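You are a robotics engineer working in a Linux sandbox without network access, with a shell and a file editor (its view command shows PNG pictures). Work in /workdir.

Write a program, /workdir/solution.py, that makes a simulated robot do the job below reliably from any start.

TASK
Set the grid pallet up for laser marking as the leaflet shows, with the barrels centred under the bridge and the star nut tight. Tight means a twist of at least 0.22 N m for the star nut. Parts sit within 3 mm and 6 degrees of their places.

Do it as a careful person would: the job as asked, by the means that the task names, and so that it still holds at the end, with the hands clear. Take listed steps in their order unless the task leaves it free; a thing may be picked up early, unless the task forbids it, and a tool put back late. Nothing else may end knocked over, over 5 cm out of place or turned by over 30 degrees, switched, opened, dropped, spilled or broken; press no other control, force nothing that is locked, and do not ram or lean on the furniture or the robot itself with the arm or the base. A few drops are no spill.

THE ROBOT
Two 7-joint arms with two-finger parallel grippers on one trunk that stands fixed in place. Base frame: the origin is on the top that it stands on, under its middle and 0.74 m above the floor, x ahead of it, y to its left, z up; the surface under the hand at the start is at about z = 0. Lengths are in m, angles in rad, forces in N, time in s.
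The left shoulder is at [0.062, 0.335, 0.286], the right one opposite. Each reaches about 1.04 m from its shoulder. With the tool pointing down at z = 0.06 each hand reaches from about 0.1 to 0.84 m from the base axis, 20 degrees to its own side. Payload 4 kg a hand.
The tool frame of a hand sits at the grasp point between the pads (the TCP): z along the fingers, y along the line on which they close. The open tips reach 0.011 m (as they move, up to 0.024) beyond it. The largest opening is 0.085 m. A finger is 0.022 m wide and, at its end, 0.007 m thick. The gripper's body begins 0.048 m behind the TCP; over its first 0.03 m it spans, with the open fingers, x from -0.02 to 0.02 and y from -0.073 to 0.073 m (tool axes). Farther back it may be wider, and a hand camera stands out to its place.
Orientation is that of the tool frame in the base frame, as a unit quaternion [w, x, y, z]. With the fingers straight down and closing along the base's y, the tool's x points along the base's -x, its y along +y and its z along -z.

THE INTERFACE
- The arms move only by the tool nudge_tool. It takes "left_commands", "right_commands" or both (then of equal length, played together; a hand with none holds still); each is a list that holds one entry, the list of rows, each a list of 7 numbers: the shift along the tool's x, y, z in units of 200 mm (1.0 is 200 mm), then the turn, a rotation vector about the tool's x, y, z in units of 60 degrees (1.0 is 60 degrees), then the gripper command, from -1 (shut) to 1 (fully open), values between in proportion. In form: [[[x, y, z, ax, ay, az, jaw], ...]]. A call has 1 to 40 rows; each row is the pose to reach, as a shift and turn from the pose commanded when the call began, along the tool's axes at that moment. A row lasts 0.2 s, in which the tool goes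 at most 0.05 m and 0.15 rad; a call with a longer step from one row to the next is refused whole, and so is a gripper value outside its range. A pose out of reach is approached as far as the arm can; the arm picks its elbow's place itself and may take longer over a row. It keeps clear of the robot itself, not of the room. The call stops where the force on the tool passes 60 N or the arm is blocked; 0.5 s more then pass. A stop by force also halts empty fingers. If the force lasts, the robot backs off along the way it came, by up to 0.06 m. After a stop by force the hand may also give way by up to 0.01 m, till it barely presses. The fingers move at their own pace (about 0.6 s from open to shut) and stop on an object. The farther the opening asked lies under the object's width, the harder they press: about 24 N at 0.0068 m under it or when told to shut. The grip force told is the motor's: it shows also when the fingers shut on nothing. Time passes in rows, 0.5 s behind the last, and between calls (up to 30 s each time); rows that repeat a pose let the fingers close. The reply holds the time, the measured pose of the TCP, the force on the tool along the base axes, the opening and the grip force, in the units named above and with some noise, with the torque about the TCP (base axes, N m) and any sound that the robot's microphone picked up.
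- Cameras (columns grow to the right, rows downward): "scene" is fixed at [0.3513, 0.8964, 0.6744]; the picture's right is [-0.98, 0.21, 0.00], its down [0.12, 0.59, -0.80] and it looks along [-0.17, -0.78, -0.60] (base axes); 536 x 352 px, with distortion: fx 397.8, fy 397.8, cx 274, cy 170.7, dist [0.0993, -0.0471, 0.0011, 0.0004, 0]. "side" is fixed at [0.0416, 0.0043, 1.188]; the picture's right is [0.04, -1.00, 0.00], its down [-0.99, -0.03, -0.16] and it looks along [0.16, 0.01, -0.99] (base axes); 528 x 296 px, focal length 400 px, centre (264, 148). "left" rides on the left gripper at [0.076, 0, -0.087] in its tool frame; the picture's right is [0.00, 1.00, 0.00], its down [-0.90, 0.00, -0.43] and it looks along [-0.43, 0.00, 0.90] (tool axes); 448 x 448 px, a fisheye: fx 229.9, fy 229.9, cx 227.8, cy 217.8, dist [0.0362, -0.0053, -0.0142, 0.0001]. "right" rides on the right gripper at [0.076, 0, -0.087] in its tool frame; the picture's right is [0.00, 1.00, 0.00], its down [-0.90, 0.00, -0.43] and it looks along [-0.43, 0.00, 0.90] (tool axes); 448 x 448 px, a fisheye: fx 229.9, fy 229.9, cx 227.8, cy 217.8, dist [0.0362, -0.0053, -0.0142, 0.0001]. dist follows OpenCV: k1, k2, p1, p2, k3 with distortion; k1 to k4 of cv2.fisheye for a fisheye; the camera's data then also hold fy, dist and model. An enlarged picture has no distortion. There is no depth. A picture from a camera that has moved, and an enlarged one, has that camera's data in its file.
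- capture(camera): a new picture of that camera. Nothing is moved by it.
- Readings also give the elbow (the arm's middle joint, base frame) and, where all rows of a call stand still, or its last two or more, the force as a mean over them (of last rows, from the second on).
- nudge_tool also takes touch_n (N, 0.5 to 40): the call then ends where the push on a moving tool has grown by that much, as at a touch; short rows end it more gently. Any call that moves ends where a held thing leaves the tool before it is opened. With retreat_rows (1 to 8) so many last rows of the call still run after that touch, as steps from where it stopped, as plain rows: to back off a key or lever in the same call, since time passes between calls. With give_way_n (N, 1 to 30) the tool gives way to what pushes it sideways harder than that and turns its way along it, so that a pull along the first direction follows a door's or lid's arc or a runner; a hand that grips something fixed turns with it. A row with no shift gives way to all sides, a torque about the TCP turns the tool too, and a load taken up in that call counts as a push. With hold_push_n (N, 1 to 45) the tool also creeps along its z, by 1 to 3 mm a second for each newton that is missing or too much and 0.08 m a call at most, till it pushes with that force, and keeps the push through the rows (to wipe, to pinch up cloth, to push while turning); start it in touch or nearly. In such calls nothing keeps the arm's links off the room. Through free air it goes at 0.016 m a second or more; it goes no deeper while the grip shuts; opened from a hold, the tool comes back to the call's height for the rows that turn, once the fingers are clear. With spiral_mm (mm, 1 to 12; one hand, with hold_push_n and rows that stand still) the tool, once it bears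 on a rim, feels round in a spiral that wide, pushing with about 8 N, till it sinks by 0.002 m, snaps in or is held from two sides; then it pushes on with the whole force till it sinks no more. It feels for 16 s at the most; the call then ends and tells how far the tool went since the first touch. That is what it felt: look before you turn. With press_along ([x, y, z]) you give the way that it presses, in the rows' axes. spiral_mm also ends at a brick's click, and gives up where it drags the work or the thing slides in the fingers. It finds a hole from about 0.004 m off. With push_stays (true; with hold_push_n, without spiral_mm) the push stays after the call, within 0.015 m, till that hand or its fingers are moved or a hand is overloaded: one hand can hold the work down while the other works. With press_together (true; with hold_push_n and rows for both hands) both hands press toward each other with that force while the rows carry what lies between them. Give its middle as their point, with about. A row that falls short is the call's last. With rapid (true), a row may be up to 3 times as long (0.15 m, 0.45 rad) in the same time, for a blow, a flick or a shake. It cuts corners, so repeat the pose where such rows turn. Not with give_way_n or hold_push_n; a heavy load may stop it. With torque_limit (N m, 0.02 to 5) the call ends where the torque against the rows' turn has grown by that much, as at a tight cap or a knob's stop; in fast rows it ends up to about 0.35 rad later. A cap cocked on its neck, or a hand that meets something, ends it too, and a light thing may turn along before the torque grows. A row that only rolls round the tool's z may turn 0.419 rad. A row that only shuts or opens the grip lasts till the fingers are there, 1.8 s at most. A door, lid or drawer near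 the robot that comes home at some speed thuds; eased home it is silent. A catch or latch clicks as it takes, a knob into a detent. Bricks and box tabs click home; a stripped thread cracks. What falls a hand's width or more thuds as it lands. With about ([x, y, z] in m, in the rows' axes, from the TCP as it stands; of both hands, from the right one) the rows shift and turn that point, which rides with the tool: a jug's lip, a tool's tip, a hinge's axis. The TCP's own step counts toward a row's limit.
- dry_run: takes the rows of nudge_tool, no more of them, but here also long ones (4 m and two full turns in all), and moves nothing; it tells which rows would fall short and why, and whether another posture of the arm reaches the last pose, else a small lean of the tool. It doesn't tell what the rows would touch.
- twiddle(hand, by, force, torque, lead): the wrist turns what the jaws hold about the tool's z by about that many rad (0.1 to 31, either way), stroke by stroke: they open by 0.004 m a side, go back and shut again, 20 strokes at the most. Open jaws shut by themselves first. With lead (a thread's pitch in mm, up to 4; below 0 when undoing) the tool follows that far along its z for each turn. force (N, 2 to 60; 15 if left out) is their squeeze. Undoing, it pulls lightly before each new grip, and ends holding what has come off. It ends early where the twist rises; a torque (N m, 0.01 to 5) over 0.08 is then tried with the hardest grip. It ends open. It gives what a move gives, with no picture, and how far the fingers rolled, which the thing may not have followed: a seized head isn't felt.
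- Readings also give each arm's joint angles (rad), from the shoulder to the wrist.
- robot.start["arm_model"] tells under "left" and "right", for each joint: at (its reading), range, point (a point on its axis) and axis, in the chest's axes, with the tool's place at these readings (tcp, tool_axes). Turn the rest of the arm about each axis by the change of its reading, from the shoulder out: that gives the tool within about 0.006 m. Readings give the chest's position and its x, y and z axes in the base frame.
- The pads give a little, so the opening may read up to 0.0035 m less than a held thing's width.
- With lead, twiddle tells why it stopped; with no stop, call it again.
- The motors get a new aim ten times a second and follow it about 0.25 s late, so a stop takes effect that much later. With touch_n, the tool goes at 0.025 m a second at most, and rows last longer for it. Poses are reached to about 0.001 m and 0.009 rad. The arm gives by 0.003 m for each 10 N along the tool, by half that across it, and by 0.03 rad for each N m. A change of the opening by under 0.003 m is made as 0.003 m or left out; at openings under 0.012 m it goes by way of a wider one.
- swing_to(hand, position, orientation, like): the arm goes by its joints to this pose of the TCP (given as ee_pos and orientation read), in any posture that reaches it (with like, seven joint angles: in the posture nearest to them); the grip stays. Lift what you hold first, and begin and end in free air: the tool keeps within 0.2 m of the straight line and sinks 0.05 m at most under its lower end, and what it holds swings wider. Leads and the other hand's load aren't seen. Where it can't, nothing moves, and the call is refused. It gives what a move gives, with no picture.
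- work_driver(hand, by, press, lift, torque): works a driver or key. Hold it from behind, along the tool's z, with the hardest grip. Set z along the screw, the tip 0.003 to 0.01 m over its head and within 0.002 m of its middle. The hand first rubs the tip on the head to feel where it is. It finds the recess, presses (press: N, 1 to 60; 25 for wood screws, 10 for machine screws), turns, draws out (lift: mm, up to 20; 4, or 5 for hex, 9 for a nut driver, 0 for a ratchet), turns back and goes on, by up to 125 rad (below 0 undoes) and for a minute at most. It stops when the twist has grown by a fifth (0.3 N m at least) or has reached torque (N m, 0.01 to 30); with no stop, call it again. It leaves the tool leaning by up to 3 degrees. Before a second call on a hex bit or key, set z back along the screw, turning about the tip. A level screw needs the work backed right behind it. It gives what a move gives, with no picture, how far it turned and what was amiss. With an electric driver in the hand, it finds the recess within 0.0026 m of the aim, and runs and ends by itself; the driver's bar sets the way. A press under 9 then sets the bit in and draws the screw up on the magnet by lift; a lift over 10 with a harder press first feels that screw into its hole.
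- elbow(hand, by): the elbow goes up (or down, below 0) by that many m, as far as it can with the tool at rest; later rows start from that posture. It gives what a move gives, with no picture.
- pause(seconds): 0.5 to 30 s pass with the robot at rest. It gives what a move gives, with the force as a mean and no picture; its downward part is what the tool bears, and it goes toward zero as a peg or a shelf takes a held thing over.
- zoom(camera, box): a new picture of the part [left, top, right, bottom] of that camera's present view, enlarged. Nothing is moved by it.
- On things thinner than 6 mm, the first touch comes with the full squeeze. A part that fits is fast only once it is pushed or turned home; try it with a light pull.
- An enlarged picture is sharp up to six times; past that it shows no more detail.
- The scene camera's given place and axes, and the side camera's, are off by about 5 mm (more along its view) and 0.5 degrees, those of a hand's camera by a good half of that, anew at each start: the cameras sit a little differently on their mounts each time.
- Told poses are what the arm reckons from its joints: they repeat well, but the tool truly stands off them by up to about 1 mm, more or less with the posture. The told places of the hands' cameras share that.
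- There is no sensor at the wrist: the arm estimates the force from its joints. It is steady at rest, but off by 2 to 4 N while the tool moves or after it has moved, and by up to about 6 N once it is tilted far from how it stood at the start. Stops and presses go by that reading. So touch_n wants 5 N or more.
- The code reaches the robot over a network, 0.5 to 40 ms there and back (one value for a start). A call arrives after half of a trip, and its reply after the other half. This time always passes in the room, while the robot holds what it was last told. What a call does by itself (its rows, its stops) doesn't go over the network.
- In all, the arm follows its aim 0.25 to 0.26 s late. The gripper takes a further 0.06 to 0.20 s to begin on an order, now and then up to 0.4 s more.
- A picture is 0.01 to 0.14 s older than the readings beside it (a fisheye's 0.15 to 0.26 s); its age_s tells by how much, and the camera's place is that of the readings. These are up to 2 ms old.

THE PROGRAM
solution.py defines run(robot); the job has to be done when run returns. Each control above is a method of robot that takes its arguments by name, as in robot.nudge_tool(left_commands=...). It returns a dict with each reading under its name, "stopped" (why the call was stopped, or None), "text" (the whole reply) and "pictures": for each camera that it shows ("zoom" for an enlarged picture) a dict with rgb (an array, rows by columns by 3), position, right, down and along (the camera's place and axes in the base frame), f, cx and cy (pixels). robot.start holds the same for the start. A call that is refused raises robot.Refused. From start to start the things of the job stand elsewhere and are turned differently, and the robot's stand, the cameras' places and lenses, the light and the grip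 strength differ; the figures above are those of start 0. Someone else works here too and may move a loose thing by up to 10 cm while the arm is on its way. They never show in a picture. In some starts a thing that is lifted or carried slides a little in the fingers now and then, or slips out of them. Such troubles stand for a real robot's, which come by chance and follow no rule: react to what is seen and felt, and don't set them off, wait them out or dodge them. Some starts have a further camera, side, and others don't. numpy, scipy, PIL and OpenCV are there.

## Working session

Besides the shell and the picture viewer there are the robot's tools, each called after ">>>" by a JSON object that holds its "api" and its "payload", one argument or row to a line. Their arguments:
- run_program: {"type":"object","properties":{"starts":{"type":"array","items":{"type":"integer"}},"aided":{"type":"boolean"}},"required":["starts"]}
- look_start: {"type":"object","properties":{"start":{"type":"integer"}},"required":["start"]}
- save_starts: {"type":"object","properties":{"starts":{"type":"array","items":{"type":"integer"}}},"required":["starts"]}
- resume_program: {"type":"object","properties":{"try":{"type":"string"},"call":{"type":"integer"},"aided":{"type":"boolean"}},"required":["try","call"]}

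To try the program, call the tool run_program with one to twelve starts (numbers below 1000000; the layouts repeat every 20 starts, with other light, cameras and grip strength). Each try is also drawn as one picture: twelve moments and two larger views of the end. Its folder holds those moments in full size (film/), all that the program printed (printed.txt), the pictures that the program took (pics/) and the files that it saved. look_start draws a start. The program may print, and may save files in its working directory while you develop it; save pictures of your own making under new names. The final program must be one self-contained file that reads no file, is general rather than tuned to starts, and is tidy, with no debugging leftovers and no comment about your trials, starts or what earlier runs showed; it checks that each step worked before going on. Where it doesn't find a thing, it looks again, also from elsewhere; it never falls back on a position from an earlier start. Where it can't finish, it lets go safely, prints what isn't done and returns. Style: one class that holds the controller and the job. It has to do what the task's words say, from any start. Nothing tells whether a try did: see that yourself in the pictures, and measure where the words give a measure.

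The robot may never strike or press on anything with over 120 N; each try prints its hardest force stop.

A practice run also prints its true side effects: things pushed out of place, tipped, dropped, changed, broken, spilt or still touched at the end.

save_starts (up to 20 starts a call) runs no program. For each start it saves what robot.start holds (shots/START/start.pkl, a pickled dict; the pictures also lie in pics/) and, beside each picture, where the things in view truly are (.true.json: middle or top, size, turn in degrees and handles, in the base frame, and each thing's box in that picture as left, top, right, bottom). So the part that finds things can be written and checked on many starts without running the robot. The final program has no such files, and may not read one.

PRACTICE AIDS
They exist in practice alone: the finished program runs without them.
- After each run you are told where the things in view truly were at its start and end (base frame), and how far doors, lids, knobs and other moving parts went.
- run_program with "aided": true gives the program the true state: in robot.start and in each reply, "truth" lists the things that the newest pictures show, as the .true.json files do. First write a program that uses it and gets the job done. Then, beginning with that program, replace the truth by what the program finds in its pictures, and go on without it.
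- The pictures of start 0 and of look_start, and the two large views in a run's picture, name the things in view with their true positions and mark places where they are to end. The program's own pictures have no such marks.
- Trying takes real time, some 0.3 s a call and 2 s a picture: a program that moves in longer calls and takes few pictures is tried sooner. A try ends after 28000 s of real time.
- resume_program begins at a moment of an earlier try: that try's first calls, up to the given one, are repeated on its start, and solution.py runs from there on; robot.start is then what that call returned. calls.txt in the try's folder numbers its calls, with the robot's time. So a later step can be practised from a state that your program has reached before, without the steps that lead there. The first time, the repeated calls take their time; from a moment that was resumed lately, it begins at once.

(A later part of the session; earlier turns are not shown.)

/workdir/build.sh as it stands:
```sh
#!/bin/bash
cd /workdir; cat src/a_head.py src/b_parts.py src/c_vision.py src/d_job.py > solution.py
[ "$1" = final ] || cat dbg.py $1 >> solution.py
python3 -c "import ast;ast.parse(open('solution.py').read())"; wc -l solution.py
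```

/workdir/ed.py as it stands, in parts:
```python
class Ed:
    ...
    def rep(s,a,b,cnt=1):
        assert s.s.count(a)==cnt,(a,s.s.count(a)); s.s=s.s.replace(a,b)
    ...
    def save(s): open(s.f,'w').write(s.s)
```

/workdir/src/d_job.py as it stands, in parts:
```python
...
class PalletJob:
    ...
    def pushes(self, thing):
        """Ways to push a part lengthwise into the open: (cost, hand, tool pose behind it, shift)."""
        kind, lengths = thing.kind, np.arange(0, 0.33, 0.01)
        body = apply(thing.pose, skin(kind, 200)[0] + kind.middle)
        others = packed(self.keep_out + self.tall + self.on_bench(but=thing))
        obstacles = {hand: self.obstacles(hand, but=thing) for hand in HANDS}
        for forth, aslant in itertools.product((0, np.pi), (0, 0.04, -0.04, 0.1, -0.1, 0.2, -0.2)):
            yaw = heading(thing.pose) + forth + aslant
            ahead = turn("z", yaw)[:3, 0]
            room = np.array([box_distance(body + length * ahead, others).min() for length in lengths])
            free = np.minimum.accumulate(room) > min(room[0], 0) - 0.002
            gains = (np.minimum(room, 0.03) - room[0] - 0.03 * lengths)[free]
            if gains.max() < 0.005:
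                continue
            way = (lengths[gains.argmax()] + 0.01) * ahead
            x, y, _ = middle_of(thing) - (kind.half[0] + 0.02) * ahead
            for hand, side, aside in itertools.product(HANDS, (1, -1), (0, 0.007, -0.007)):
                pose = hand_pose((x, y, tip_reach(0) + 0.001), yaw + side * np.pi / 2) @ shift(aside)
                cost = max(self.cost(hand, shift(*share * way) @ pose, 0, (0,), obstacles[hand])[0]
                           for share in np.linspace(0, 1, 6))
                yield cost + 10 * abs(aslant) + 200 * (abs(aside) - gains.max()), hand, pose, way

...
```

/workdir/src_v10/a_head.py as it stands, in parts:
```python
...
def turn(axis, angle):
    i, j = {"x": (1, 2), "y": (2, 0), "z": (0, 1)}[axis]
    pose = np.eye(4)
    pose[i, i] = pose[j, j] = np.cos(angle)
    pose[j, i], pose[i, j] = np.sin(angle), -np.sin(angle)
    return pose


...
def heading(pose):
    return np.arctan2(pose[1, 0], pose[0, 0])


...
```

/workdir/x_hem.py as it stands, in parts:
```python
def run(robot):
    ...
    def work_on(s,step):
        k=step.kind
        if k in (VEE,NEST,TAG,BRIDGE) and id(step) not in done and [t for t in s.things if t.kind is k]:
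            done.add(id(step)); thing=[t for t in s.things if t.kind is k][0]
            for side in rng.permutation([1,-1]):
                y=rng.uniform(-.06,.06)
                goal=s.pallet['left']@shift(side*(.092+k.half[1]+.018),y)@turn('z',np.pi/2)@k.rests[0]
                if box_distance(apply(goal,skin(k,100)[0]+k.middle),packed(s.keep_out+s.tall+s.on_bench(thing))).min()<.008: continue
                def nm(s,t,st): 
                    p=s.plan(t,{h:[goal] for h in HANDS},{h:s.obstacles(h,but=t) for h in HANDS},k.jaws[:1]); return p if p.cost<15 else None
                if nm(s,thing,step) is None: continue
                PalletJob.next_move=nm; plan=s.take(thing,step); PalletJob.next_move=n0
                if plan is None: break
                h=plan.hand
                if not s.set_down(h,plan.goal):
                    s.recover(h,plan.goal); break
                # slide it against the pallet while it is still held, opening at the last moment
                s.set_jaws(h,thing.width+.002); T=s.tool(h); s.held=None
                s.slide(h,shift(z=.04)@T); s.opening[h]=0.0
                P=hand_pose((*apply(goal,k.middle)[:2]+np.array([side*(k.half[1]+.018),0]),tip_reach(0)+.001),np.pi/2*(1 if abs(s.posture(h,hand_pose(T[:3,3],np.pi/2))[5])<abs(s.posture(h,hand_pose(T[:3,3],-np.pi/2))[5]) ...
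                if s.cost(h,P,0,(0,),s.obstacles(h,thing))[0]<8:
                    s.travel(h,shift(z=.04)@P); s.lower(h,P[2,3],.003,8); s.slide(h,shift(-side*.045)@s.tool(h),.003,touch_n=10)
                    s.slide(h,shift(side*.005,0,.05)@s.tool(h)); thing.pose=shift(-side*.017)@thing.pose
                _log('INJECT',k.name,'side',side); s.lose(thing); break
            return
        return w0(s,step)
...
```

View /workdir/runs/044_start178/film/11_3138s.png

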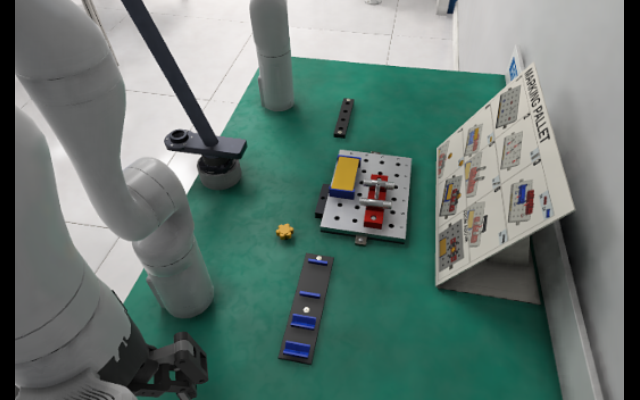

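```bash
cd /workdir && python3 - <<'E'
from ed import Ed
e=Ed('src/d_job.py')
e.rep('''            yaw = heading(thing.pose) + forth + aslant
            ahead = turn("z", yaw)[:3, 0]
''','''            yaw = heading(thing.pose) + forth
            ahead = turn("z", yaw + aslant)[:3, 0]
''')
e.rep('''(kind.half[0] + 0.02) * ahead
''','''(kind.half[0] + 0.02) * turn("z", yaw)[:3, 0]
''')
e.save()
E
python3 tp8.py | grep -v '^   '; sed -n '/def pushes/,/def next_move/p' src/d_job.py
# harness: stop early when the injected part is not recovered
sed -i 's/        k=step.kind$/        k=step.kind\n        if step.tries>5: raise RuntimeError("harness gave up")/' x_hem.py; ./build.sh x_hem.py
```

```text
clamp bridge 803.0 7 5
48 [(-0.5, 'left', array([260.7, -71.4,  24.7]), array([-27.8, 137.2,   0. ])), (-0.5, 'left', array([260.7, -71.4,  24.7]), array([-27.8, 137.2,   0. ])), (-0.1, 'right', array([260.7, -71.4,  24.7]), array([-27.8, 137.2,   0. ])), (-0.1, 'right', array([260.7, -71.4,  24.7]), array([-27.8, 137.2,   0. ]))]
clamp bridge 662.8 7 5
48 [(-1.3, 'left', array([ 261.7, -112.1,   24.7]), array([-35.8, 176.4,   0. ])), (-1.3, 'left', array([ 261.7, -112.1,   24.7]), array([-35.8, 176.4,   0. ])), (-0.6, 'right', array([ 261.7, -112.1,   24.7]), array([-35.8, 176.4,   0. ])), (-0.6, 'right', array([ 261.7, -112.1,   24.7]), array([-35.8, 176.4,   0. ]))]
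clamp bridge 856.1 7 5
48 [(-1.2, 'left', array([ 260.6, -160.2,   24.7]), array([-31.8, 156.8,   0. ])), (-1.2, 'left', array([ 260.6, -160.2,   24.7]), array([-31.8, 156.8,   0. ])), (0.2, 'left', array([ 260.6, -160.2,   24.7]), array([-19. , 189.1,   0. ])), (0.2, 'left', array([ 260.6, -160.2,   24.7]), array([-19. , 189.1,   0. ]))]
    def pushes(self, thing):
        """Ways to push a part lengthwise into the open: (cost, hand, tool pose behind it, shift)."""
        kind, lengths = thing.kind, np.arange(0, 0.33, 0.01)
        body = apply(thing.pose, skin(kind, 200)[0] + kind.middle)
        others = packed(self.keep_out + self.tall + self.on_bench(but=thing))
        obstacles = {hand: self.obstacles(hand, but=thing) for hand in HANDS}
        for forth, aslant in itertools.product((0, np.pi), (0, 0.04, -0.04, 0.1, -0.1, 0.2, -0.2)):
            yaw = heading(thing.pose) + forth
            ahead = turn("z", yaw + aslant)[:3, 0]
            room = np.array([box_distance(body + length * ahead, others).min() for length in lengths])
            free = np.minimum.accumulate(room) > min(room[0], 0) - 0.002
            gains = (np.minimum(room, 0.03) - room[0] - 0.03 * lengths)[free]
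            if gains.max() < 0.005:
                continue
            way = (lengths[gains.argmax()] + 0.01) * ahead
            x, y, _ = middle_of(thing) - (kind.half[0] + 0.02) * turn("z", yaw)[:3, 0]
            for hand, side, aside in itertools.product(HANDS, (1, -1), (0, 0.007, -0.007)):
                pose = hand_pose((x, y, tip_reach(0) + 0.001), yaw + side * np.pi / 2) @ shift(aside)
                cost = max(self.cost(hand, shift(*share * way) @ pose, 0, (0,), obstacles[hand])[0]
                           for share in np.linspace(0, 1, 6))
                yield cost + 10 * abs(aslant) + 200 * (abs(aside) - gains.max()), hand, pose, way

    def next_move(self, thing, step):
1678 solution.py
```

>>> {"api": "run_program", "payload": {
  "starts": [177,178,179],
  "aided": true
}}

```text
start 177: the program ran to its end; ended at 1234 s after 533 calls; force stops 0; side effects: none; picture: runs/045_start177/film.png
truly, at the start (base frame, m): locating pin middle [0.511, 0.288, 0.015], turned -87.0 degrees; locating pin middle [0.202, 0.245, 0.015], turned 68.0 degrees; locating pin middle [0.352, 0.428, 0.015], turned 173.0 degrees; locating pin middle [0.481, 0.339, 0.015], turned 169.0 degrees; sensor barrel middle [0.29, -0.347, 0.018], turned -90.0 degrees; sensor barrel middle [0.29, -0.399, 0.018], turned -90.0 degrees; plate nest middle [0.37, 0.246, 0.013], turned -94.0 degrees; vee block middle [0.157, 0.131, 0.014], turned 12.0 degrees; blank tag middle [0.29, -0.253, 0.016], turned -90.0 degrees; clamp bridge middle [0.22, -0.095, 0.01], turned -71.0 degrees; star nut middle [0.511, -0.308, 0.013], turned -33.0 degrees; leaflet middle [0.587, -0.014, 0.133], turned -92.0 degrees
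truly, at the end (base frame, m): locating pin middle [0.39, -0.1, 0.023], turned -98.0 degrees; locating pin middle [0.31, -0.02, 0.023], turned 169.0 degrees; locating pin middle [0.31, 0.06, 0.023], turned 73.0 degrees; locating pin middle [0.39, 0.02, 0.023], turned 113.0 degrees; sensor barrel middle [0.391, -0.009, 0.052], turned -90.0 degrees; sensor barrel middle [0.39, -0.069, 0.052], turned -90.0 degrees; plate nest middle [0.31, 0.02, 0.033], turned -90.0 degrees; vee block middle [0.39, -0.039, 0.034], turned 90.0 degrees; blank tag middle [0.31, 0.021, 0.044], turned 90.0 degrees; clamp bridge middle [0.39, -0.04, 0.061], turned -90.0 degrees; star nut middle [0.39, -0.04, 0.083], turned 107.0 degrees

start 178: the program ran to its end; ended at 1009 s after 434 calls; force stops 0; side effects: none; picture: runs/045_start178/film.png
truly, at the start (base frame, m): locating pin middle [0.215, 0.116, 0.015], turned 6.0 degrees; locating pin middle [0.256, 0.403, 0.015], turned 97.0 degrees; locating pin middle [0.323, 0.382, 0.015], turned 64.0 degrees; locating pin middle [0.475, -0.037, 0.015], turned -123.0 degrees; sensor barrel middle [0.29, -0.347, 0.018], turned -90.0 degrees; sensor barrel middle [0.29, -0.399, 0.018], turned -90.0 degrees; plate nest middle [0.345, 0.248, 0.013], turned 116.0 degrees; vee block middle [0.475, 0.298, 0.014], turned 74.0 degrees; blank tag middle [0.29, -0.253, 0.016], turned -90.0 degrees; clamp bridge middle [0.24, -0.025, 0.01], turned -111.0 degrees; star nut middle [0.205, -0.156, 0.013], turned 83.0 degrees; leaflet middle [0.622, -0.013, 0.133], turned -90.0 degrees
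truly, at the end (base frame, m): locating pin middle [0.39, 0.02, 0.023], turned -140.0 degrees; locating pin middle [0.39, -0.1, 0.023], turned -34.0 degrees; sensor barrel middle [0.39, -0.011, 0.052], turned -90.0 degrees; sensor barrel middle [0.391, -0.071, 0.052], turned -90.0 degrees; plate nest middle [0.31, 0.02, 0.033], turned -90.0 degrees; vee block middle [0.39, -0.041, 0.034], turned -90.0 degrees; blank tag middle [0.31, 0.02, 0.044], turned -90.0 degrees; clamp bridge middle [0.39, -0.041, 0.061], turned -90.0 degrees; star nut middle [0.39, -0.04, 0.083], turned -20.0 degrees

start 179: the program ran to its end; ended at 1216 s after 530 calls; force stops 0; side effects: none; picture: runs/045_start179/film.png
truly, at the start (base frame, m): locating pin middle [0.345, 0.147, 0.015], turned 77.0 degrees; locating pin middle [0.166, 0.042, 0.015], turned -143.0 degrees; locating pin middle [0.315, 0.299, 0.015], turned -94.0 degrees; locating pin middle [0.127, 0.176, 0.015], turned 60.0 degrees; sensor barrel middle [0.29, -0.397, 0.018], turned -90.0 degrees; sensor barrel middle [0.29, -0.449, 0.018], turned -90.0 degrees; plate nest middle [0.173, -0.087, 0.013], turned 158.0 degrees; vee block middle [0.486, 0.317, 0.014], turned -1.0 degrees; blank tag middle [0.29, -0.303, 0.016], turned -90.0 degrees; clamp bridge middle [0.427, -0.252, 0.01], turned -34.0 degrees; star nut middle [0.205, -0.308, 0.013], turned 27.0 degrees; leaflet middle [0.611, -0.145, 0.133], turned -92.0 degrees
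truly, at the end (base frame, m): locating pin middle [0.39, -0.03, 0.023], turned 21.0 degrees; locating pin middle [0.31, 0.01, 0.023], turned -131.0 degrees; locating pin middle [0.31, -0.07, 0.023], turned -83.0 degrees; locating pin middle [0.39, -0.15, 0.023], turned 161.0 degrees; sensor barrel middle [0.39, -0.061, 0.052], turned -89.0 degrees; sensor barrel middle [0.39, -0.121, 0.052], turned -89.0 degrees; plate nest middle [0.31, -0.031, 0.033], turned 90.0 degrees; vee block middle [0.39, -0.091, 0.034], turned -89.0 degrees; blank tag middle [0.31, -0.031, 0.044], turned -90.0 degrees; clamp bridge middle [0.39, -0.09, 0.061], turned 90.0 degrees; star nut middle [0.39, -0.09, 0.083], turned 167.0 degrees
```

```bash
cd /workdir && python3 sm.py 045 | cut -c1-900; for s in 177 178 179; do echo == $s; grep -nE "INJECT|DRAG|NOPLAN|plan clamp" runs/045_start$s/log.txt | head -40 | cut -c1-200; done; cp -r src src_v11
```

```text
045_start177 put 11 elb 0.25 t 1234.2 INJECT:tag@398 LOST:tag@398 loc.97 DRAG:tag@468 LOST:tag@468 loc.97 DRAG:tag@534 LOST:tag@534 loc.95 INJECT:bri@744 LOST:bri@744 loc.89 NOPLAN:bri@783 DRAG:bri@838 LOST:bri@838 loc.33 loc.79 
045_start178 put 11 elb 0.36 t 1008.7 INJECT:bri@524 LOST:bri@524 loc.45 DRAG:bri@620 LOST:bri@620 loc.46 loc.81 
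045_start179 put 11 elb 0.29 t 1215.9 INJECT:nes@318 LOST:nes@318 loc.60 DRAG:nes@399 LOST:nes@399 loc.69 INJECT:tag@511 LOST:tag@511 loc.95 INJECT:bri@734 LOST:bri@734 loc.84 DRAG:bri@823 LOST:bri@823 loc.33 loc.73 
== 177
187: 398.2 INJECT blank tag side -1
213: 468.1 DRAG blank tag True to [226.8 123.9   1.5] cpu 0.7
239: 534.1 DRAG blank tag True to [226.6 124.8   1.5] cpu 0.6
374: 744.0 INJECT clamp bridge side -1
410: 783.5   NOPLAN clamp bridge
416: 838.6 DRAG clamp bridge True to [240.5 133.4   9.5] cpu 0.9
458: 919.0   plan clamp bridge FINAL cost 4.3 right lean -0.00>-0.00 w 20 open 40 grip [-30.    0.   36.8] q7 -0.1 -0.8 cpu 1.8
463: 952.2   plan clamp bridge FINAL cost 4.1 right lean -0.00>-0.00 w 20 open 32 grip [-30.    0.   36.8] q7 -0.1 -0.8 cpu 1.9
== 178
286: 524.8 INJECT clamp bridge side -1
324: 564.0   plan clamp bridge FINAL cost 26.1 left lean 0.40>0.40 w 20 open 40 grip [21.9 -0.  39.2] q7 0.3 0.5 cpu 5.7
330: 620.6 DRAG clamp bridge True to [233.6 131.5   9.5] cpu 0.9
376: 700.5   plan clamp bridge FINAL cost 5.3 left lean 0.12>0.12 w 20 open 26 grip [-32.1  -0.   38. ] q7 0.7 0.6 cpu 2.7
381: 720.0   plan clamp bridge FINAL cost 5.2 left lean 0.12>0.12 w 20 open 26 grip [-32.1   0.   38. ] q7 0.7 0.6 cpu 2.6
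== 179
163: 318.5 INJECT plate nest side -1
191: 399.6 DRAG plate nest True to [220.   67.   13.2] cpu 0.8
252: 511.7 INJECT blank tag side -1
389: 734.0 INJECT clamp bridge side -1
427: 770.6   plan clamp bridge FINAL cost 25.0 left lean -0.00>-0.00 w 20 open 40 grip [30.   0.  36.8] q7 0.4 0.6 cpu 5.3
433: 823.2 DRAG clamp bridge True to [238.6  74.3   9.5] cpu 1.0
473: 891.7   plan clamp bridge FINAL cost 6.8 left lean -0.12>-0.12 w 20 open 26 grip [-17.1  -0.   38. ] q7 -2.4 0.8 cpu 2.7
478: 925.9   plan clamp bridge FINAL cost 6.7 left lean 0.60>0.60 w 20 open 40 grip [40.1  0.  38.9] q7 -0.1 -0.9 cpu 3.3
482: 933.7   plan clamp bridge FINAL cost 6.5 left lean 0.60>0.60 w 20 open 40 grip [40.1 -0.  38.9] q7 -0.1 -0.9 cpu 3.7
```

```bash
cd /workdir && cat src/c_vision.py
```

```text
# -------------------------------------------------------------------------------------- vision

def project(picture, points):
    """Pixels of points of the base frame."""
    x, y, z = np.moveaxis((points - picture.pose[:3, 3]) @ picture.pose[:3, :3], -1, 0)
    if picture.fisheye is None:
        scale = picture.f / np.maximum(z, 1e-3)
    else:
        aside = np.hypot(x, y) + 1e-9
        angle = np.minimum(np.arctan2(aside, z), 1.2)
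        scale = picture.f * angle * np.polyval([*picture.fisheye[::-1], 1], angle ** 2) / aside
    return np.stack([picture.cx + scale * x, picture.cy + scale * y], axis=-1)


def in_view(picture, points, margin=0.0):
    """Which points lie in the picture and not behind one of the boxes that block its view."""
    pixels = project(picture, points)
    size = np.array(picture.rgb.shape[1::-1])
    seen = ((pixels > 3) & (pixels < size - 4)).all(axis=-1)
    if picture.fisheye is not None:
        seen &= np.linalg.norm(pixels - (picture.cx, picture.cy), axis=-1) < 0.52 * size[0]
    for pose, half, rounding in picture.blinds:
        eye = (picture.pose[:3, 3] - pose[:3, 3]) @ pose[:3, :3]
        rays = (points - picture.pose[:3, 3]) @ pose[:3, :3] + 1e-9
        half = np.add(half, rounding + margin)
        a, b = (-half - eye) / rays, (half - eye) / rays
        enter, leave = np.minimum(a, b).max(axis=-1), np.maximum(a, b).min(axis=-1)
        seen &= (enter > leave) | (enter > 1) | (leave < 0)
    return seen


def colour_at(picture, points, image=None):
    """What the picture, or an image of its size, shows at points of the base frame."""
    pixels = np.atleast_2d(project(picture, points)).astype(np.float32)
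    maps = pixels if pixels.ndim == 3 else pixels[None]
    values = cv2.remap(picture.rgb if image is None else image, maps[..., 0], maps[..., 1],
                       cv2.INTER_LINEAR, borderMode=cv2.BORDER_REPLICATE)
    return values if pixels.ndim == 3 else values[0]


def colour_maps(rgb, pixel):
    """How much each pixel, of this size on the bench, looks like the mat or like a kind of thing."""
    def ramp(value, low, high):
        return np.clip((value - low) / (high - low), 0, 1)

    r, g, b = np.moveaxis(cv2.GaussianBlur(rgb, (0, 0), 0.6), -1, 0)
    total = r + g + b + 20
    maps = {"red": ramp((r - 2 * g + b) / total, 0.1, 0.4) * ramp((r - b) / total, 0.0, 0.15),
            "blue": ramp((b - np.maximum(r, g)) / total, 0.05, 0.22),
            "yellow": ramp((np.minimum(r, 1.3 * g) - b) / total, 0.08, 0.22)}
    maps["yellow"] *= 1 - ramp((r - 2 * g + b) / total, 0.15, 0.3)
    maps["mat"] = ramp((g - r) / (g + r + 12), 0.07, 0.2) * (1 - maps["blue"])
    maps["grey"] = np.clip(1 - sum(maps.values()), 0, 1)
    on_mat = np.float32(maps["mat"] > 0.9)
    usual = np.median(g[on_mat > 0]) if on_mat.sum() > 500 else 110
    nearby = ((cv2.GaussianBlur(g * on_mat, (0, 0), 7) + 0.05 * usual)
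              / (cv2.GaussianBlur(on_mat, (0, 0), 7) + 0.05))
    light = ramp(total / 3 / nearby, 0.7, 0.95)
    maps["metal"], maps["dark"] = maps["grey"] * light, maps["grey"] * (1 - light)
    scale = max(0.0011 / pixel, 1.0)
    calm = scale * ndimage.gaussian_gradient_magnitude(np.log(total), 0.9 * scale) < 0.022
    for name, colour, size in (("steel", "metal", 0.018), ("knob", "yellow", 0.04)):
        # a small part stands out from a wide face of its own colour by its gleams and shades
        inner = ndimage.distance_transform_edt(calm & (maps[colour] > 0.5)) > 1.5 * scale
        faces = ndimage.label(inner)[0]
        wide = inner & (np.bincount(faces.ravel())[faces] > (size / pixel) ** 2)
        maps[name] = maps[colour] * (1 - cv2.dilate(np.uint8(wide), cv2.getStructuringElement(
            cv2.MORPH_ELLIPSE, (2 * int(3.5 * scale) + 1,) * 2)))
    maps["sheet"] = 1 - maps["mat"]
    return maps


def stencils(kind, pose, cell):
    """Weights over a thing's footprint and over a band around it, for cv2.filter2D."""
    size = int((np.linalg.norm(apply(pose, kind.corners)[:, :2], axis=1).max() + 0.016) / cell)
    body = np.zeros((2 * size + 1,) * 2, np.uint8)
    for solid in kind.solids:
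        hull = cv2.convexHull(np.float32(apply(pose, solid)[:, :2] / cell + size))
        cv2.fillConvexPoly(body, np.int32(hull * 16), 1, shift=4)
    inside = ndimage.distance_transform_edt(body) * cell > 0.002
    outside = ndimage.distance_transform_edt(1 - body) * cell
    band = np.float32((outside > 0.003) & (outside < 0.012))
    if kind is PALLET:          # its holes count as much as its outline
        holes = np.int32(np.round(apply(pose, HOLES)[:, :2] / cell + size))
        band[holes[:, 1], holes[:, 0]] = band.sum() / len(holes)
    if kind is LEAFLET:         # only its front edge and its two corners stand on the mat
        y, x = (np.indices(body.shape) - size) * cell
        depth = x * pose[0, 0] + y * pose[1, 0]
        band *= np.where(depth > 0, 8.0, 1.0) * (depth < 0.02)
    return np.float32(inside / inside.sum()), np.float32(band / band.sum())


def search(pictures, kind, rests, centre, reach, cell=0.002):
    """Likely places of a kind within `reach` (x, y) of a centre, as (score, pose), the best first.

    The pictures are merged into views from straight above, at the height of its top in each rest.
    """
    x, y = (middle + np.arange(-half, half, cell) for middle, half in zip(centre, reach))
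    points = np.stack(np.broadcast_arrays(x, y[:, None], TOP), axis=-1)
    weights = []
    for picture in pictures:
        coarse = points[1::3, 1::3]
        distance = np.linalg.norm(coarse - picture.pose[:3, 3], axis=-1)
        weight = in_view(picture, coarse, 0.004) * (picture.pose[2, 3] / distance) ** 3 / distance
        weights.append(cv2.resize(np.float32(weight), (len(x), len(y))) ** 2)

    def from_above(colour, height, unseen):
        level = np.dstack([points[..., :2], np.full(points.shape[:2], height)])
        return (sum(weight * colour_at(picture, level, picture.maps[colour])
                    for picture, weight in zip(pictures, weights) if weight.any())
                + 0.01 * unseen) / (sum(weights) + 0.01)

    found = []
    for rest in rests:
        corners, disc = apply(rest, kind.corners), on_end(kind, rest)
        alike = from_above(kind.colour, max(corners[:, 2].max() - (0.001 if disc else 0.004), 0), 0.3)
        period = kind.period if rest[2, 2] > 0.9 else np.pi
        count = 1 if disc else max(int(period * np.abs(corners[:, :2]).max() / 0.008), 6)
        yaws = (np.arange(count) / count - 0.5) * period
        best, best_yaw = np.full(alike.shape, -1.0), np.zeros(alike.shape)
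        for yaw in np.arange(-0.4, 0.41, 0.02) if kind is LEAFLET else yaws:
            inside, band = stencils(kind, turn("z", yaw) @ rest, cell)
            score = cv2.filter2D(alike, -1, inside - band, borderType=cv2.BORDER_CONSTANT)
            best_yaw[score > best] = yaw
            best = np.maximum(best, score)
        best = cv2.GaussianBlur(best, (0, 0), 0.7)
        peaks = (best == ndimage.maximum_filter(best, int(0.02 / cell))) & (best > 0.2)
        found += [(best[row, column], shift(x[column], y[row]) @ turn("z", best_yaw[row, column]) @ rest)
                  for row, column in np.argwhere(peaks)]
    return sorted(found, key=lambda place: -place[0])


def mat_round(pictures, kind, pose):
    """The share of a ring round a thing on which one of the pictures shows the bare mat."""
    ring = circle(np.linalg.norm(kind.half) / MM, 0) + apply(pose, kind.middle) * (1, 1, 0)
    return np.max([in_view(picture, ring) * colour_at(picture, ring, picture.maps["mat"])
                   for picture in pictures], axis=0).mean()


def skin(kind, count):
    """Points spread over a kind's surface, about its middle, and their normals."""
    hulls = [ConvexHull(solid) for solid in kind.solids]
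    faces = np.vstack([hull.points[hull.simplices] for hull in hulls])
    areas = np.linalg.norm(np.cross(faces[:, 1] - faces[:, 0], faces[:, 2] - faces[:, 0]), axis=1)
    chosen = np.searchsorted(np.cumsum(areas), (np.arange(count) + 0.5) / count * areas.sum())
    points = np.einsum("pc,pci->pi", np.random.default_rng(0).dirichlet(np.ones(3), count), faces[chosen])
    normals = np.vstack([hull.equations for hull in hulls])[chosen, :3]
    beside = np.c_[points + 0.0005 * normals, np.ones(count)]
    bare = np.all([(beside @ hull.equations.T).max(axis=1) > 0 for hull in hulls], axis=0)
    return points[bare] - kind.middle, normals[bare]


def locate(pictures, kind, centre, solid):
    """The pose of a part that has fallen near a point, and the share of its edges that was found.

    For each way that it can lie, a swarm of poses seeks the one that best fills its silhouettes
    while it rests on the bench or on the solid boxes.
    """
    size = np.linalg.norm(kind.half) + 0.02
    cell, corner = size / 30, np.array([centre[0] - size, centre[1] - size, -0.01])
    counts = 61, 61, int((0.08 + size) / cell)
    points = (corner + cell * np.moveaxis(np.indices(counts), 0, -1)).reshape(61, -1, 3)
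    votes = [(in_view(picture, points) * (2 * colour_at(picture, points, picture.maps[kind.colour]) - 1))
             .reshape(counts) for picture in pictures]
    room = np.array([np.minimum(box_distance(part, solid).min(axis=1), part[:, 2])
                     for part in points]).reshape(counts)
    z = points[..., 2].reshape(counts)
    fall = z - cell - np.maximum.accumulate(np.where(room < 0.001, z, -1), axis=2)
    room = np.where(room > 0, np.maximum(room, fall), room)      # only what is under it bears it
    rays = np.array([picture.pose[:3, 3] - centre for picture in pictures])
    rays /= np.linalg.norm(rays, axis=1, keepdims=True)
    body, normals = skin(kind, 400)

    def merit(middles, turns):
        cells = ((body @ np.swapaxes(turns, 1, 2) + middles[:, None] - corner) / cell).T
        facing = np.abs(normals @ (rays @ turns).transpose(1, 2, 0))
        filled = np.mean([share * ndimage.map_coordinates(vote, cells, order=1)
                          for share, vote in zip(facing, votes)], axis=(0, 1))
        return 2 * filled - 20 * np.abs(ndimage.map_coordinates(room, cells, order=1).min(axis=0))

    random, found = np.random.default_rng(0), []
    for rest, half_turn in itertools.product(kind.rests, (0, np.pi)):
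        lever = np.abs(body @ rest[:3, :3].T).mean(axis=0)
        lever = np.r_[1, 1, 1, 2 * np.hypot(lever[[1, 0, 0]], lever[[2, 2, 1]])]
        states = random.uniform((-0.012, -0.012, 0, -0.3, -0.3, 0), (0.012, 0.012, 0.05, 0.3, 0.3, np.pi),
                                (1000, 6)) + (*centre[:2], apply(rest, kind.middle)[2], 0, 0, half_turn)
        for spread in 0.006 * 0.82 ** np.arange(14):
            turns = Rotation.from_euler("xyz", states[:, 3:]).as_matrix() @ rest[:3, :3]
            order = np.argsort(0.05 * np.hypot(*states[:, 3:5].T) - merit(states[:, :3], turns))[:40]
            states = np.repeat(states[order], 10, axis=0)
            states[1:] += random.normal(0, spread, (399, 6)) * random.random((399, 1)) / lever
        middle, guess, tilt = shift(*states[0, :3]), np.eye(4), min(0.003 / max(kind.half), 0.15)
        guess[:3, :3] = turns[order[0]]
        pose, share = fit(pictures, kind, middle @ guess @ shift(*-kind.middle), middle,
                          (0.002, 0.002, 0.002, tilt, tilt, tilt), (0.004, 0.004, 0.004, 0.1, 0.1, 0.1))
        found.append((merit(apply(pose, [kind.middle]), pose[None, :3, :3])[0] + 0.7 * share
                      + 0.02 * (pose[2, 2] > 0.7), share, pose))
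    _, share, pose = max(found, key=lambda place: place[0])
    return pose, share


def outline(picture, kind, pose):
    """Points on the edges of a thing that the picture shows, and their outward pixel normals."""
    def normals_of(pixels):
        along = np.roll(pixels, -1, axis=0) - pixels
        length = np.linalg.norm(along, axis=1) + 1e-9
        return np.c_[along[:, 1], -along[:, 0]] / length[:, None], length

    hulls = []
    for solid in [] if kind is PALLET else kind.solids:
        pixels = project(picture, apply(pose, solid))
        hulls.append(solid[cv2.convexHull(np.float32(pixels), returnPoints=False).ravel()])
    points, normals = [np.zeros((0, 3))], [np.zeros((0, 2))]
    for index, loop in enumerate(hulls + kind.rims):
        pixels = project(picture, apply(pose, loop))
        if index >= len(hulls) and cv2.contourArea(np.float32(pixels), oriented=True) > 0:
            continue
        normal, length = normals_of(pixels)
        ends = np.r_[0, np.cumsum(length)]
        count = int(np.clip(ends[-1] / 5, 12, 200))
        place = np.interp((np.arange(count) + 0.5) / count * ends[-1], ends, np.arange(len(ends)))
        edge = place.astype(int)
        point = loop[edge] + (np.roll(loop, -1, axis=0) - loop)[edge] * (place - edge)[:, None]
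        beside = project(picture, apply(pose, point)) + 1.5 * normal[edge]
        keep = in_view(picture, apply(pose, point))
        for other in hulls if index < len(hulls) else []:
            if other is not loop:
                corners = project(picture, apply(pose, other))
                keep &= np.einsum("pci,ci->pc", beside[:, None] - corners,
                                  normals_of(corners)[0]).max(axis=1) > 0
        points.append(point[keep])
        normals.append(normal[edge][keep])
    return np.vstack(points), np.vstack(normals)


def edge_finder(picture, kind, blur):
    """A function that tells how strong the kind's edge is at pixels, across given normals."""
    if kind.coloured:
        image = 2.5 * picture.maps[kind.colour][..., None]
    elif kind is PALLET:
        image = 2 * picture.rgb / (cv2.GaussianBlur(picture.rgb, (0, 0), 25) + 15)
    else:
        image = np.log(picture.rgb + 15)
        image = image + 1.5 * (image - image.mean(axis=2, keepdims=True))
    slopes = [blur / 1.2 * ndimage.gaussian_filter(image, (blur, blur, 0), order=order)
              for order in ((0, 1, 0), (1, 0, 0))]

    def strength(pixels, normals):
        maps = np.float32(pixels)
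        across = sum(cv2.remap(slope, maps[..., 0], maps[..., 1], cv2.INTER_LINEAR)
                     .reshape(*pixels.shape[:2], -1) * normals[..., axis, None]
                     for axis, slope in enumerate(slopes))
        return np.maximum(-across[..., 0], 0) if kind.coloured else np.linalg.norm(across, axis=-1)

    return strength


def fit(pictures, kind, guess, frame, span, trust):
    """Pose of a thing from its edges, and the share of them that was found.

    The search covers `span` around the guess and `trust` is how far the thing may be expected to
    stand off it, both as shifts and turns in the axes of `frame`.
    """
    to_frame, trust = np.linalg.inv(frame) @ guess, np.array(trust, float)
    finders = [edge_finder(picture, kind, 1.2) for picture in pictures]

    def edges(step):
        """For each picture that shows enough of the outline: its index, the points and their normals."""
        pose = frame @ twist(step) @ to_frame
        seen = [(index, *outline(picture, kind, pose)) for index, picture in enumerate(pictures)]
        return [edge for edge in seen if len(edge[1]) >= 12]

    def pixels_at(steps, index, points):
        poses = frame @ twist(steps) @ to_frame
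        return project(pictures[index],
                       points @ np.swapaxes(poses[:, :3, :3], 1, 2) + poses[:, None, :3, 3])

    def pull(step, index, points, normals):
        """How many pixels each point moves across its edge for a change of the step."""
        pixels = pixels_at(step + np.vstack([np.zeros(6), 1e-4 * np.eye(6)]), index, points)
        return pixels[0], np.einsum("kpi,pi->pk", pixels[1:] - pixels[0], normals) / 1e-4

    def settle(step):
        for window in (max(stride, 6), max(0.6 * stride, 5), 4, 3, 2.5, 2.5):
            offsets, profiles, slopes = np.arange(-window, window + 0.01, 0.25), [], []
            for index, points, normals in edges(step):
                pixels, slope = pull(step, index, points, normals)
                profiles.append(finders[index](pixels[:, None] + offsets[:, None] * normals[:, None],
                                               normals[:, None]))
                slopes.append(slope)
            if not profiles:
                return 0.0, step
            profile, slope = np.vstack(profiles), np.vstack(slopes)
            peak = (profile * np.exp(-0.5 * (offsets / (1.5 * window)) ** 2)).argmax(axis=1)
            height, miss = profile[np.arange(len(peak)), peak], offsets[peak]
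            weight = height ** 2 / (height ** 2 + 0.1 ** 2) * (np.abs(miss) < window)
            change = np.zeros(6)
            for _ in range(4):
                heed = weight / (1 + ((miss - slope @ change) / (0.35 * window)) ** 2) / 4
                change = np.linalg.solve(slope.T * heed @ slope + np.diag(1 / trust ** 2),
                                         slope.T * heed @ miss - step / trust ** 2)
            step = step + change
        return np.mean(weight * np.exp(-0.5 * ((miss - slope @ change) / 1.5) ** 2)), step

    few = [(index, points[::thin], normals[::thin]) for index, points, normals in edges(np.zeros(6))
           for thin in [len(points) * len(pictures) // 120 + 1]]
    if not few:
        return guess, 0.0
    pace = np.percentile(np.abs(np.vstack([pull(np.zeros(6), *edge)[1] for edge in few])), 85, axis=0)
    for stride in np.arange(3.5, 20):       # pixels from one tried pose to the next
        counts = np.round(np.array(span) * pace / stride).astype(int)
        if np.prod(2 * counts + 1) < 12000:
            break
    steps = np.array(list(itertools.product(
        *[np.linspace(-s, s, 2 * n + 1) if n else [0.0] for s, n in zip(span, counts)])))
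    seen = np.hstack([edge_finder(pictures[index], kind, stride / 2.5)(
        pixels_at(steps, index, points), normals[None]) for index, points, normals in few])
    scores = (seen / (seen + 0.1)).mean(axis=1)
    results = []
    while len(results) < 4 and scores.max() > 0:
        step = steps[scores.argmax()]
        results.append(settle(step))
        scores[(np.abs(steps - step) * pace).max(axis=1) < 2.5 * stride] = 0
    share, step = max(results, key=lambda result: result[0], default=(0.0, np.zeros(6)))
    pose = frame @ twist(step) @ to_frame
    if len(pictures) > 1:       # views disagree by up to a millimetre, so each is judged by itself
        body = apply(pose, skin(kind, 100)[0] + kind.middle)
        span, trust = (0.0015, 0.0015, 0, 0, 0, 0), (0.001, 0.001, 0.0005, 0.01, 0.01, 0.01)
        share = np.mean([fit([picture], kind, pose, frame, span, trust)[1]
                         * min(in_view(picture, body).mean() / 0.6, 1.0) for picture in pictures])
    return pose, share


def refit(pictures, kind, pose, span, rise=0.0):
    """Pose of a part that lies within `span` of this pose, and the share of its edges that was found.

    Several views also tell its tilt and its height, which may be off by as much as `rise`.
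    """
    radius = np.linalg.norm(pose[:2, :3] * kind.half, axis=0).max()
    yaw = 0 if on_end(kind, pose) else min(0.008 / radius, 0.3)
    height, tilt = (max(rise, 0.002), 0.02) if len(pictures) > 1 else (0.0002, 0.002)
    return fit(pictures, kind, pose, shift(*apply(pose, kind.middle)), (span, span, rise, 0, 0, yaw),
               (0.02, 0.02, height, tilt, tilt, yaw + 0.001))


def lengthwise(pictures, kind, pose, share):
    """This fit, or a clearly better one farther along the part, whose long sides match in either."""
    frame = shift(*apply(pose, kind.middle)) @ turn("z", heading(pose))
    span = 1.2 * kind.half[0] * np.hypot(*pose[:2, 0]), 0.002, 0, 0, 0, 0
    other = fit(pictures, kind, pose, frame, span, (0.05, 0.002, 0.0002, 0.002, 0.002, 0.02))
    return other if other[1] > share + 0.1 else (pose, share)
```

```bash
cd /workdir && cat x_slip.py; python3 sm.py 041 | cut -c1-600; ./build.sh x_slip.py
```

```text
def run(robot):
    j=PalletJob(_R(robot)); _J[0]=j
    rng=np.random.default_rng(int(abs(robot.start['left_ee_pos'][0])*1e4)+int(robot.start['pictures']['left']['rgb'].sum()))
    PROB={'locating pin':.2,'vee block':.4,'plate nest':.4,'blank tag':.5,'sensor barrel':.45,'clamp bridge':.5,'star nut':.5}
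    done=set(); tr0=PalletJob.travel; f0=PalletJob.follow; st={'armed':False}
    sd0=PalletJob.set_down
    def set_down(s,hand,goal,step=None):
        st['armed']=step is not None and id(step) not in done and rng.random()<PROB[s.held.kind.name]
        if step is not None: done.add(id(step))
        return sd0(s,hand,goal,step)
    def travel(s,hand,goal):
        st['in']=st['armed'] and s.held is not None and s.held.hand==hand; return tr0(s,hand,goal)
    def follow(s,hand,poses,**o):
        if not(st['armed'] and s.held and s.held.hand==hand and sys._getframe(1).f_code.co_name=='travel'): return f0(s,hand,poses,**o)
        st['armed']=False; n=len(poses); k=int(min(rng.integers(max(n//3,2),n+2),n-1))
        if k>30: f0(s,hand,poses[:k-20]); poses=poses[k-20:]; k=20
        tool=s.tool(hand); P=(list(poses)+[poses[-1]]*2)[:k+2]
        rows=[[*(step_between(tool,p)/np.repeat([.2,np.pi/3],3)).tolist(),-1 if i<k-1 else 1] for i,p in enumerate(P)]
        s.call('nudge_tool',**{hand+'_commands':[rows]}); s.set_jaws(hand,0.0)
        _log('INJECT',s.held.kind.name,'row',k,'of',n); return False
    PalletJob.set_down=set_down; PalletJob.follow=follow
    try: j.run()
    except Exception:
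        import traceback; traceback.print_exc(file=_sys.stdout)
    _dump()
sys=_sys
041_start166 put 12 elb 0.32 t 1639.8 INJECT:tag@336 SLIP:tag@336 LOST:tag@352 loc.93 DET@379 INJECT:bar@511 SLIP:bar@511 LOST:bar@536 loc.30 loc.36 loc.25 loc.32 loc.42 loc.28 DET@761 INJECT:bri@892 SLIP:bri@892 LOST:bri@907 loc.74 LOST:bar@1011 loc.77 DET@1039 INJECT:nut@1291 SLIP:nut@1291 LOST:nut@1293 loc.70 DET@1350 
041_start167 put 11 elb 0.27 t 888.7 SPIRAL@198 UNWIND:Tru@246 INJECT:nut@533 SLIP:nut@533 LOST:nut@534 loc.68 DET@603 
041_start168 put 11 elb 0.23 t 1246.2 INJECT:pin@199 SLIP:pin@199 LOST:pin@215 loc.73 INJECT:nes@411 SLIP:nes@411 LOST:nes@426 loc.74 DET@456 STOP@551 TRAVEL:False@555 SLIP:tag@555 LOST:tag@570 loc.91 DET@598 LOST:tag@632 loc.92 DET@661 SPIRAL@729 LOST:bri@868 loc.07 loc.43 
041_start169 put 11 elb 0.37 t 1188.8 INJECT:blo@270 SLIP:blo@270 LOST:blo@271 loc.61 DET@300 INJECT:nes@411 SLIP:nes@411 LOST:nes@434 loc.66 INJECT:tag@528 SLIP:tag@528 LOST:tag@529 loc.93 INJECT:bar@636 SLIP:bar@636 LOST:bar@638 loc.58 INJECT:bar@773 SLIP:bar@773 LOST:bar@774 loc.64 
041_start170 put 4 elb 0 t 977.8 INJECT:pin@226 SLIP:pin@226 LOST:pin@227 loc.55 DET@256 INJECT:blo@352 SLIP:blo@352 LOST:blo@367 loc.63 NOPLAN:blo@396 LOST:blo@396 loc.64 NOPLAN:blo@441 LOST:blo@441 loc.64 NOPLAN:blo@489 LOST:blo@489 loc.65 NOPLAN:blo@535 LOST:blo@535 loc.66 NOPLAN:blo@579 LOST:blo@579 loc.65 NOPLAN:blo@624 LOST:blo@624 loc.64 NOPLAN:blo@666 LOST:blo@666 loc.65 NOPLAN:blo@707 LOST:blo@707 loc.65 NOPLAN:blo@749 LOST:blo@749 loc.65 NOPLAN:blo@793 LOST:blo@793 loc.66 NOPLAN:blo@834 LOST:blo@834 loc.65 NOPLAN:blo@876 LOST:blo@876 loc.65 NOPLAN:blo@920 LOST:blo@920 loc.64 Not done
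041_start171 put 11 elb 0.35 t 1323.9 STOP@315 TRAVEL:False@318 SLIP:nes@318 LOST:nes@320 loc.67 DET@368 INJECT:bri@591 SLIP:bri@591 LOST:bri@592 loc.06 loc.17 loc.07 loc.12 loc.12 loc.39 loc.32 loc.78 DET@890 LOST:nut@1036 loc.87 
041_start172 put 11 elb 0.36 t 1163.4 INJECT:nes@310 SLIP:nes@310 LOST:nes@311 loc.75 INJECT:bar@473 SLIP:bar@473 LOST:bar@475 loc.70 DET@537 UNWIND:Tru@721 INJECT:nut@763 SLIP:nut@763 LOST:nut@764 loc.76 DET@854 SPIRAL@933 
041_start173 put 11 elb 0.4 t 1963.3 STOP@129 TRAVEL:False@131 SLIP:pin@131 LOST:pin@132 loc.27 loc.70 PUSH@319 SLIP:pin@322 LOST:pin@345 loc.00 loc.31 UNWIND:Tru@477 INJECT:nes@539 SLIP:nes@539 LOST:nes@541 loc.74 STOP@656 TRAVEL:False@657 SLIP:nes@657 INJECT:tag@696 SLIP:tag@696 LOST:tag@712 loc.93 DET@739 STOP@769 SLIP:tag@770 LOST:tag@772 loc.00 loc.92 DET@843 INJECT:bar@992 SLIP:bar@992 LOST:bar@1008 loc.32 loc.27 loc.33 loc.32 loc.25 DET@1205 LOST:bar@1235 loc.24 loc.26 loc.28 loc.15 loc.12 loc.49 DET@1412 INJECT:nut@1574 SLIP:nut@1574 LOST:nut@1575 loc.80 DET@1645 
1668 solution.py
```

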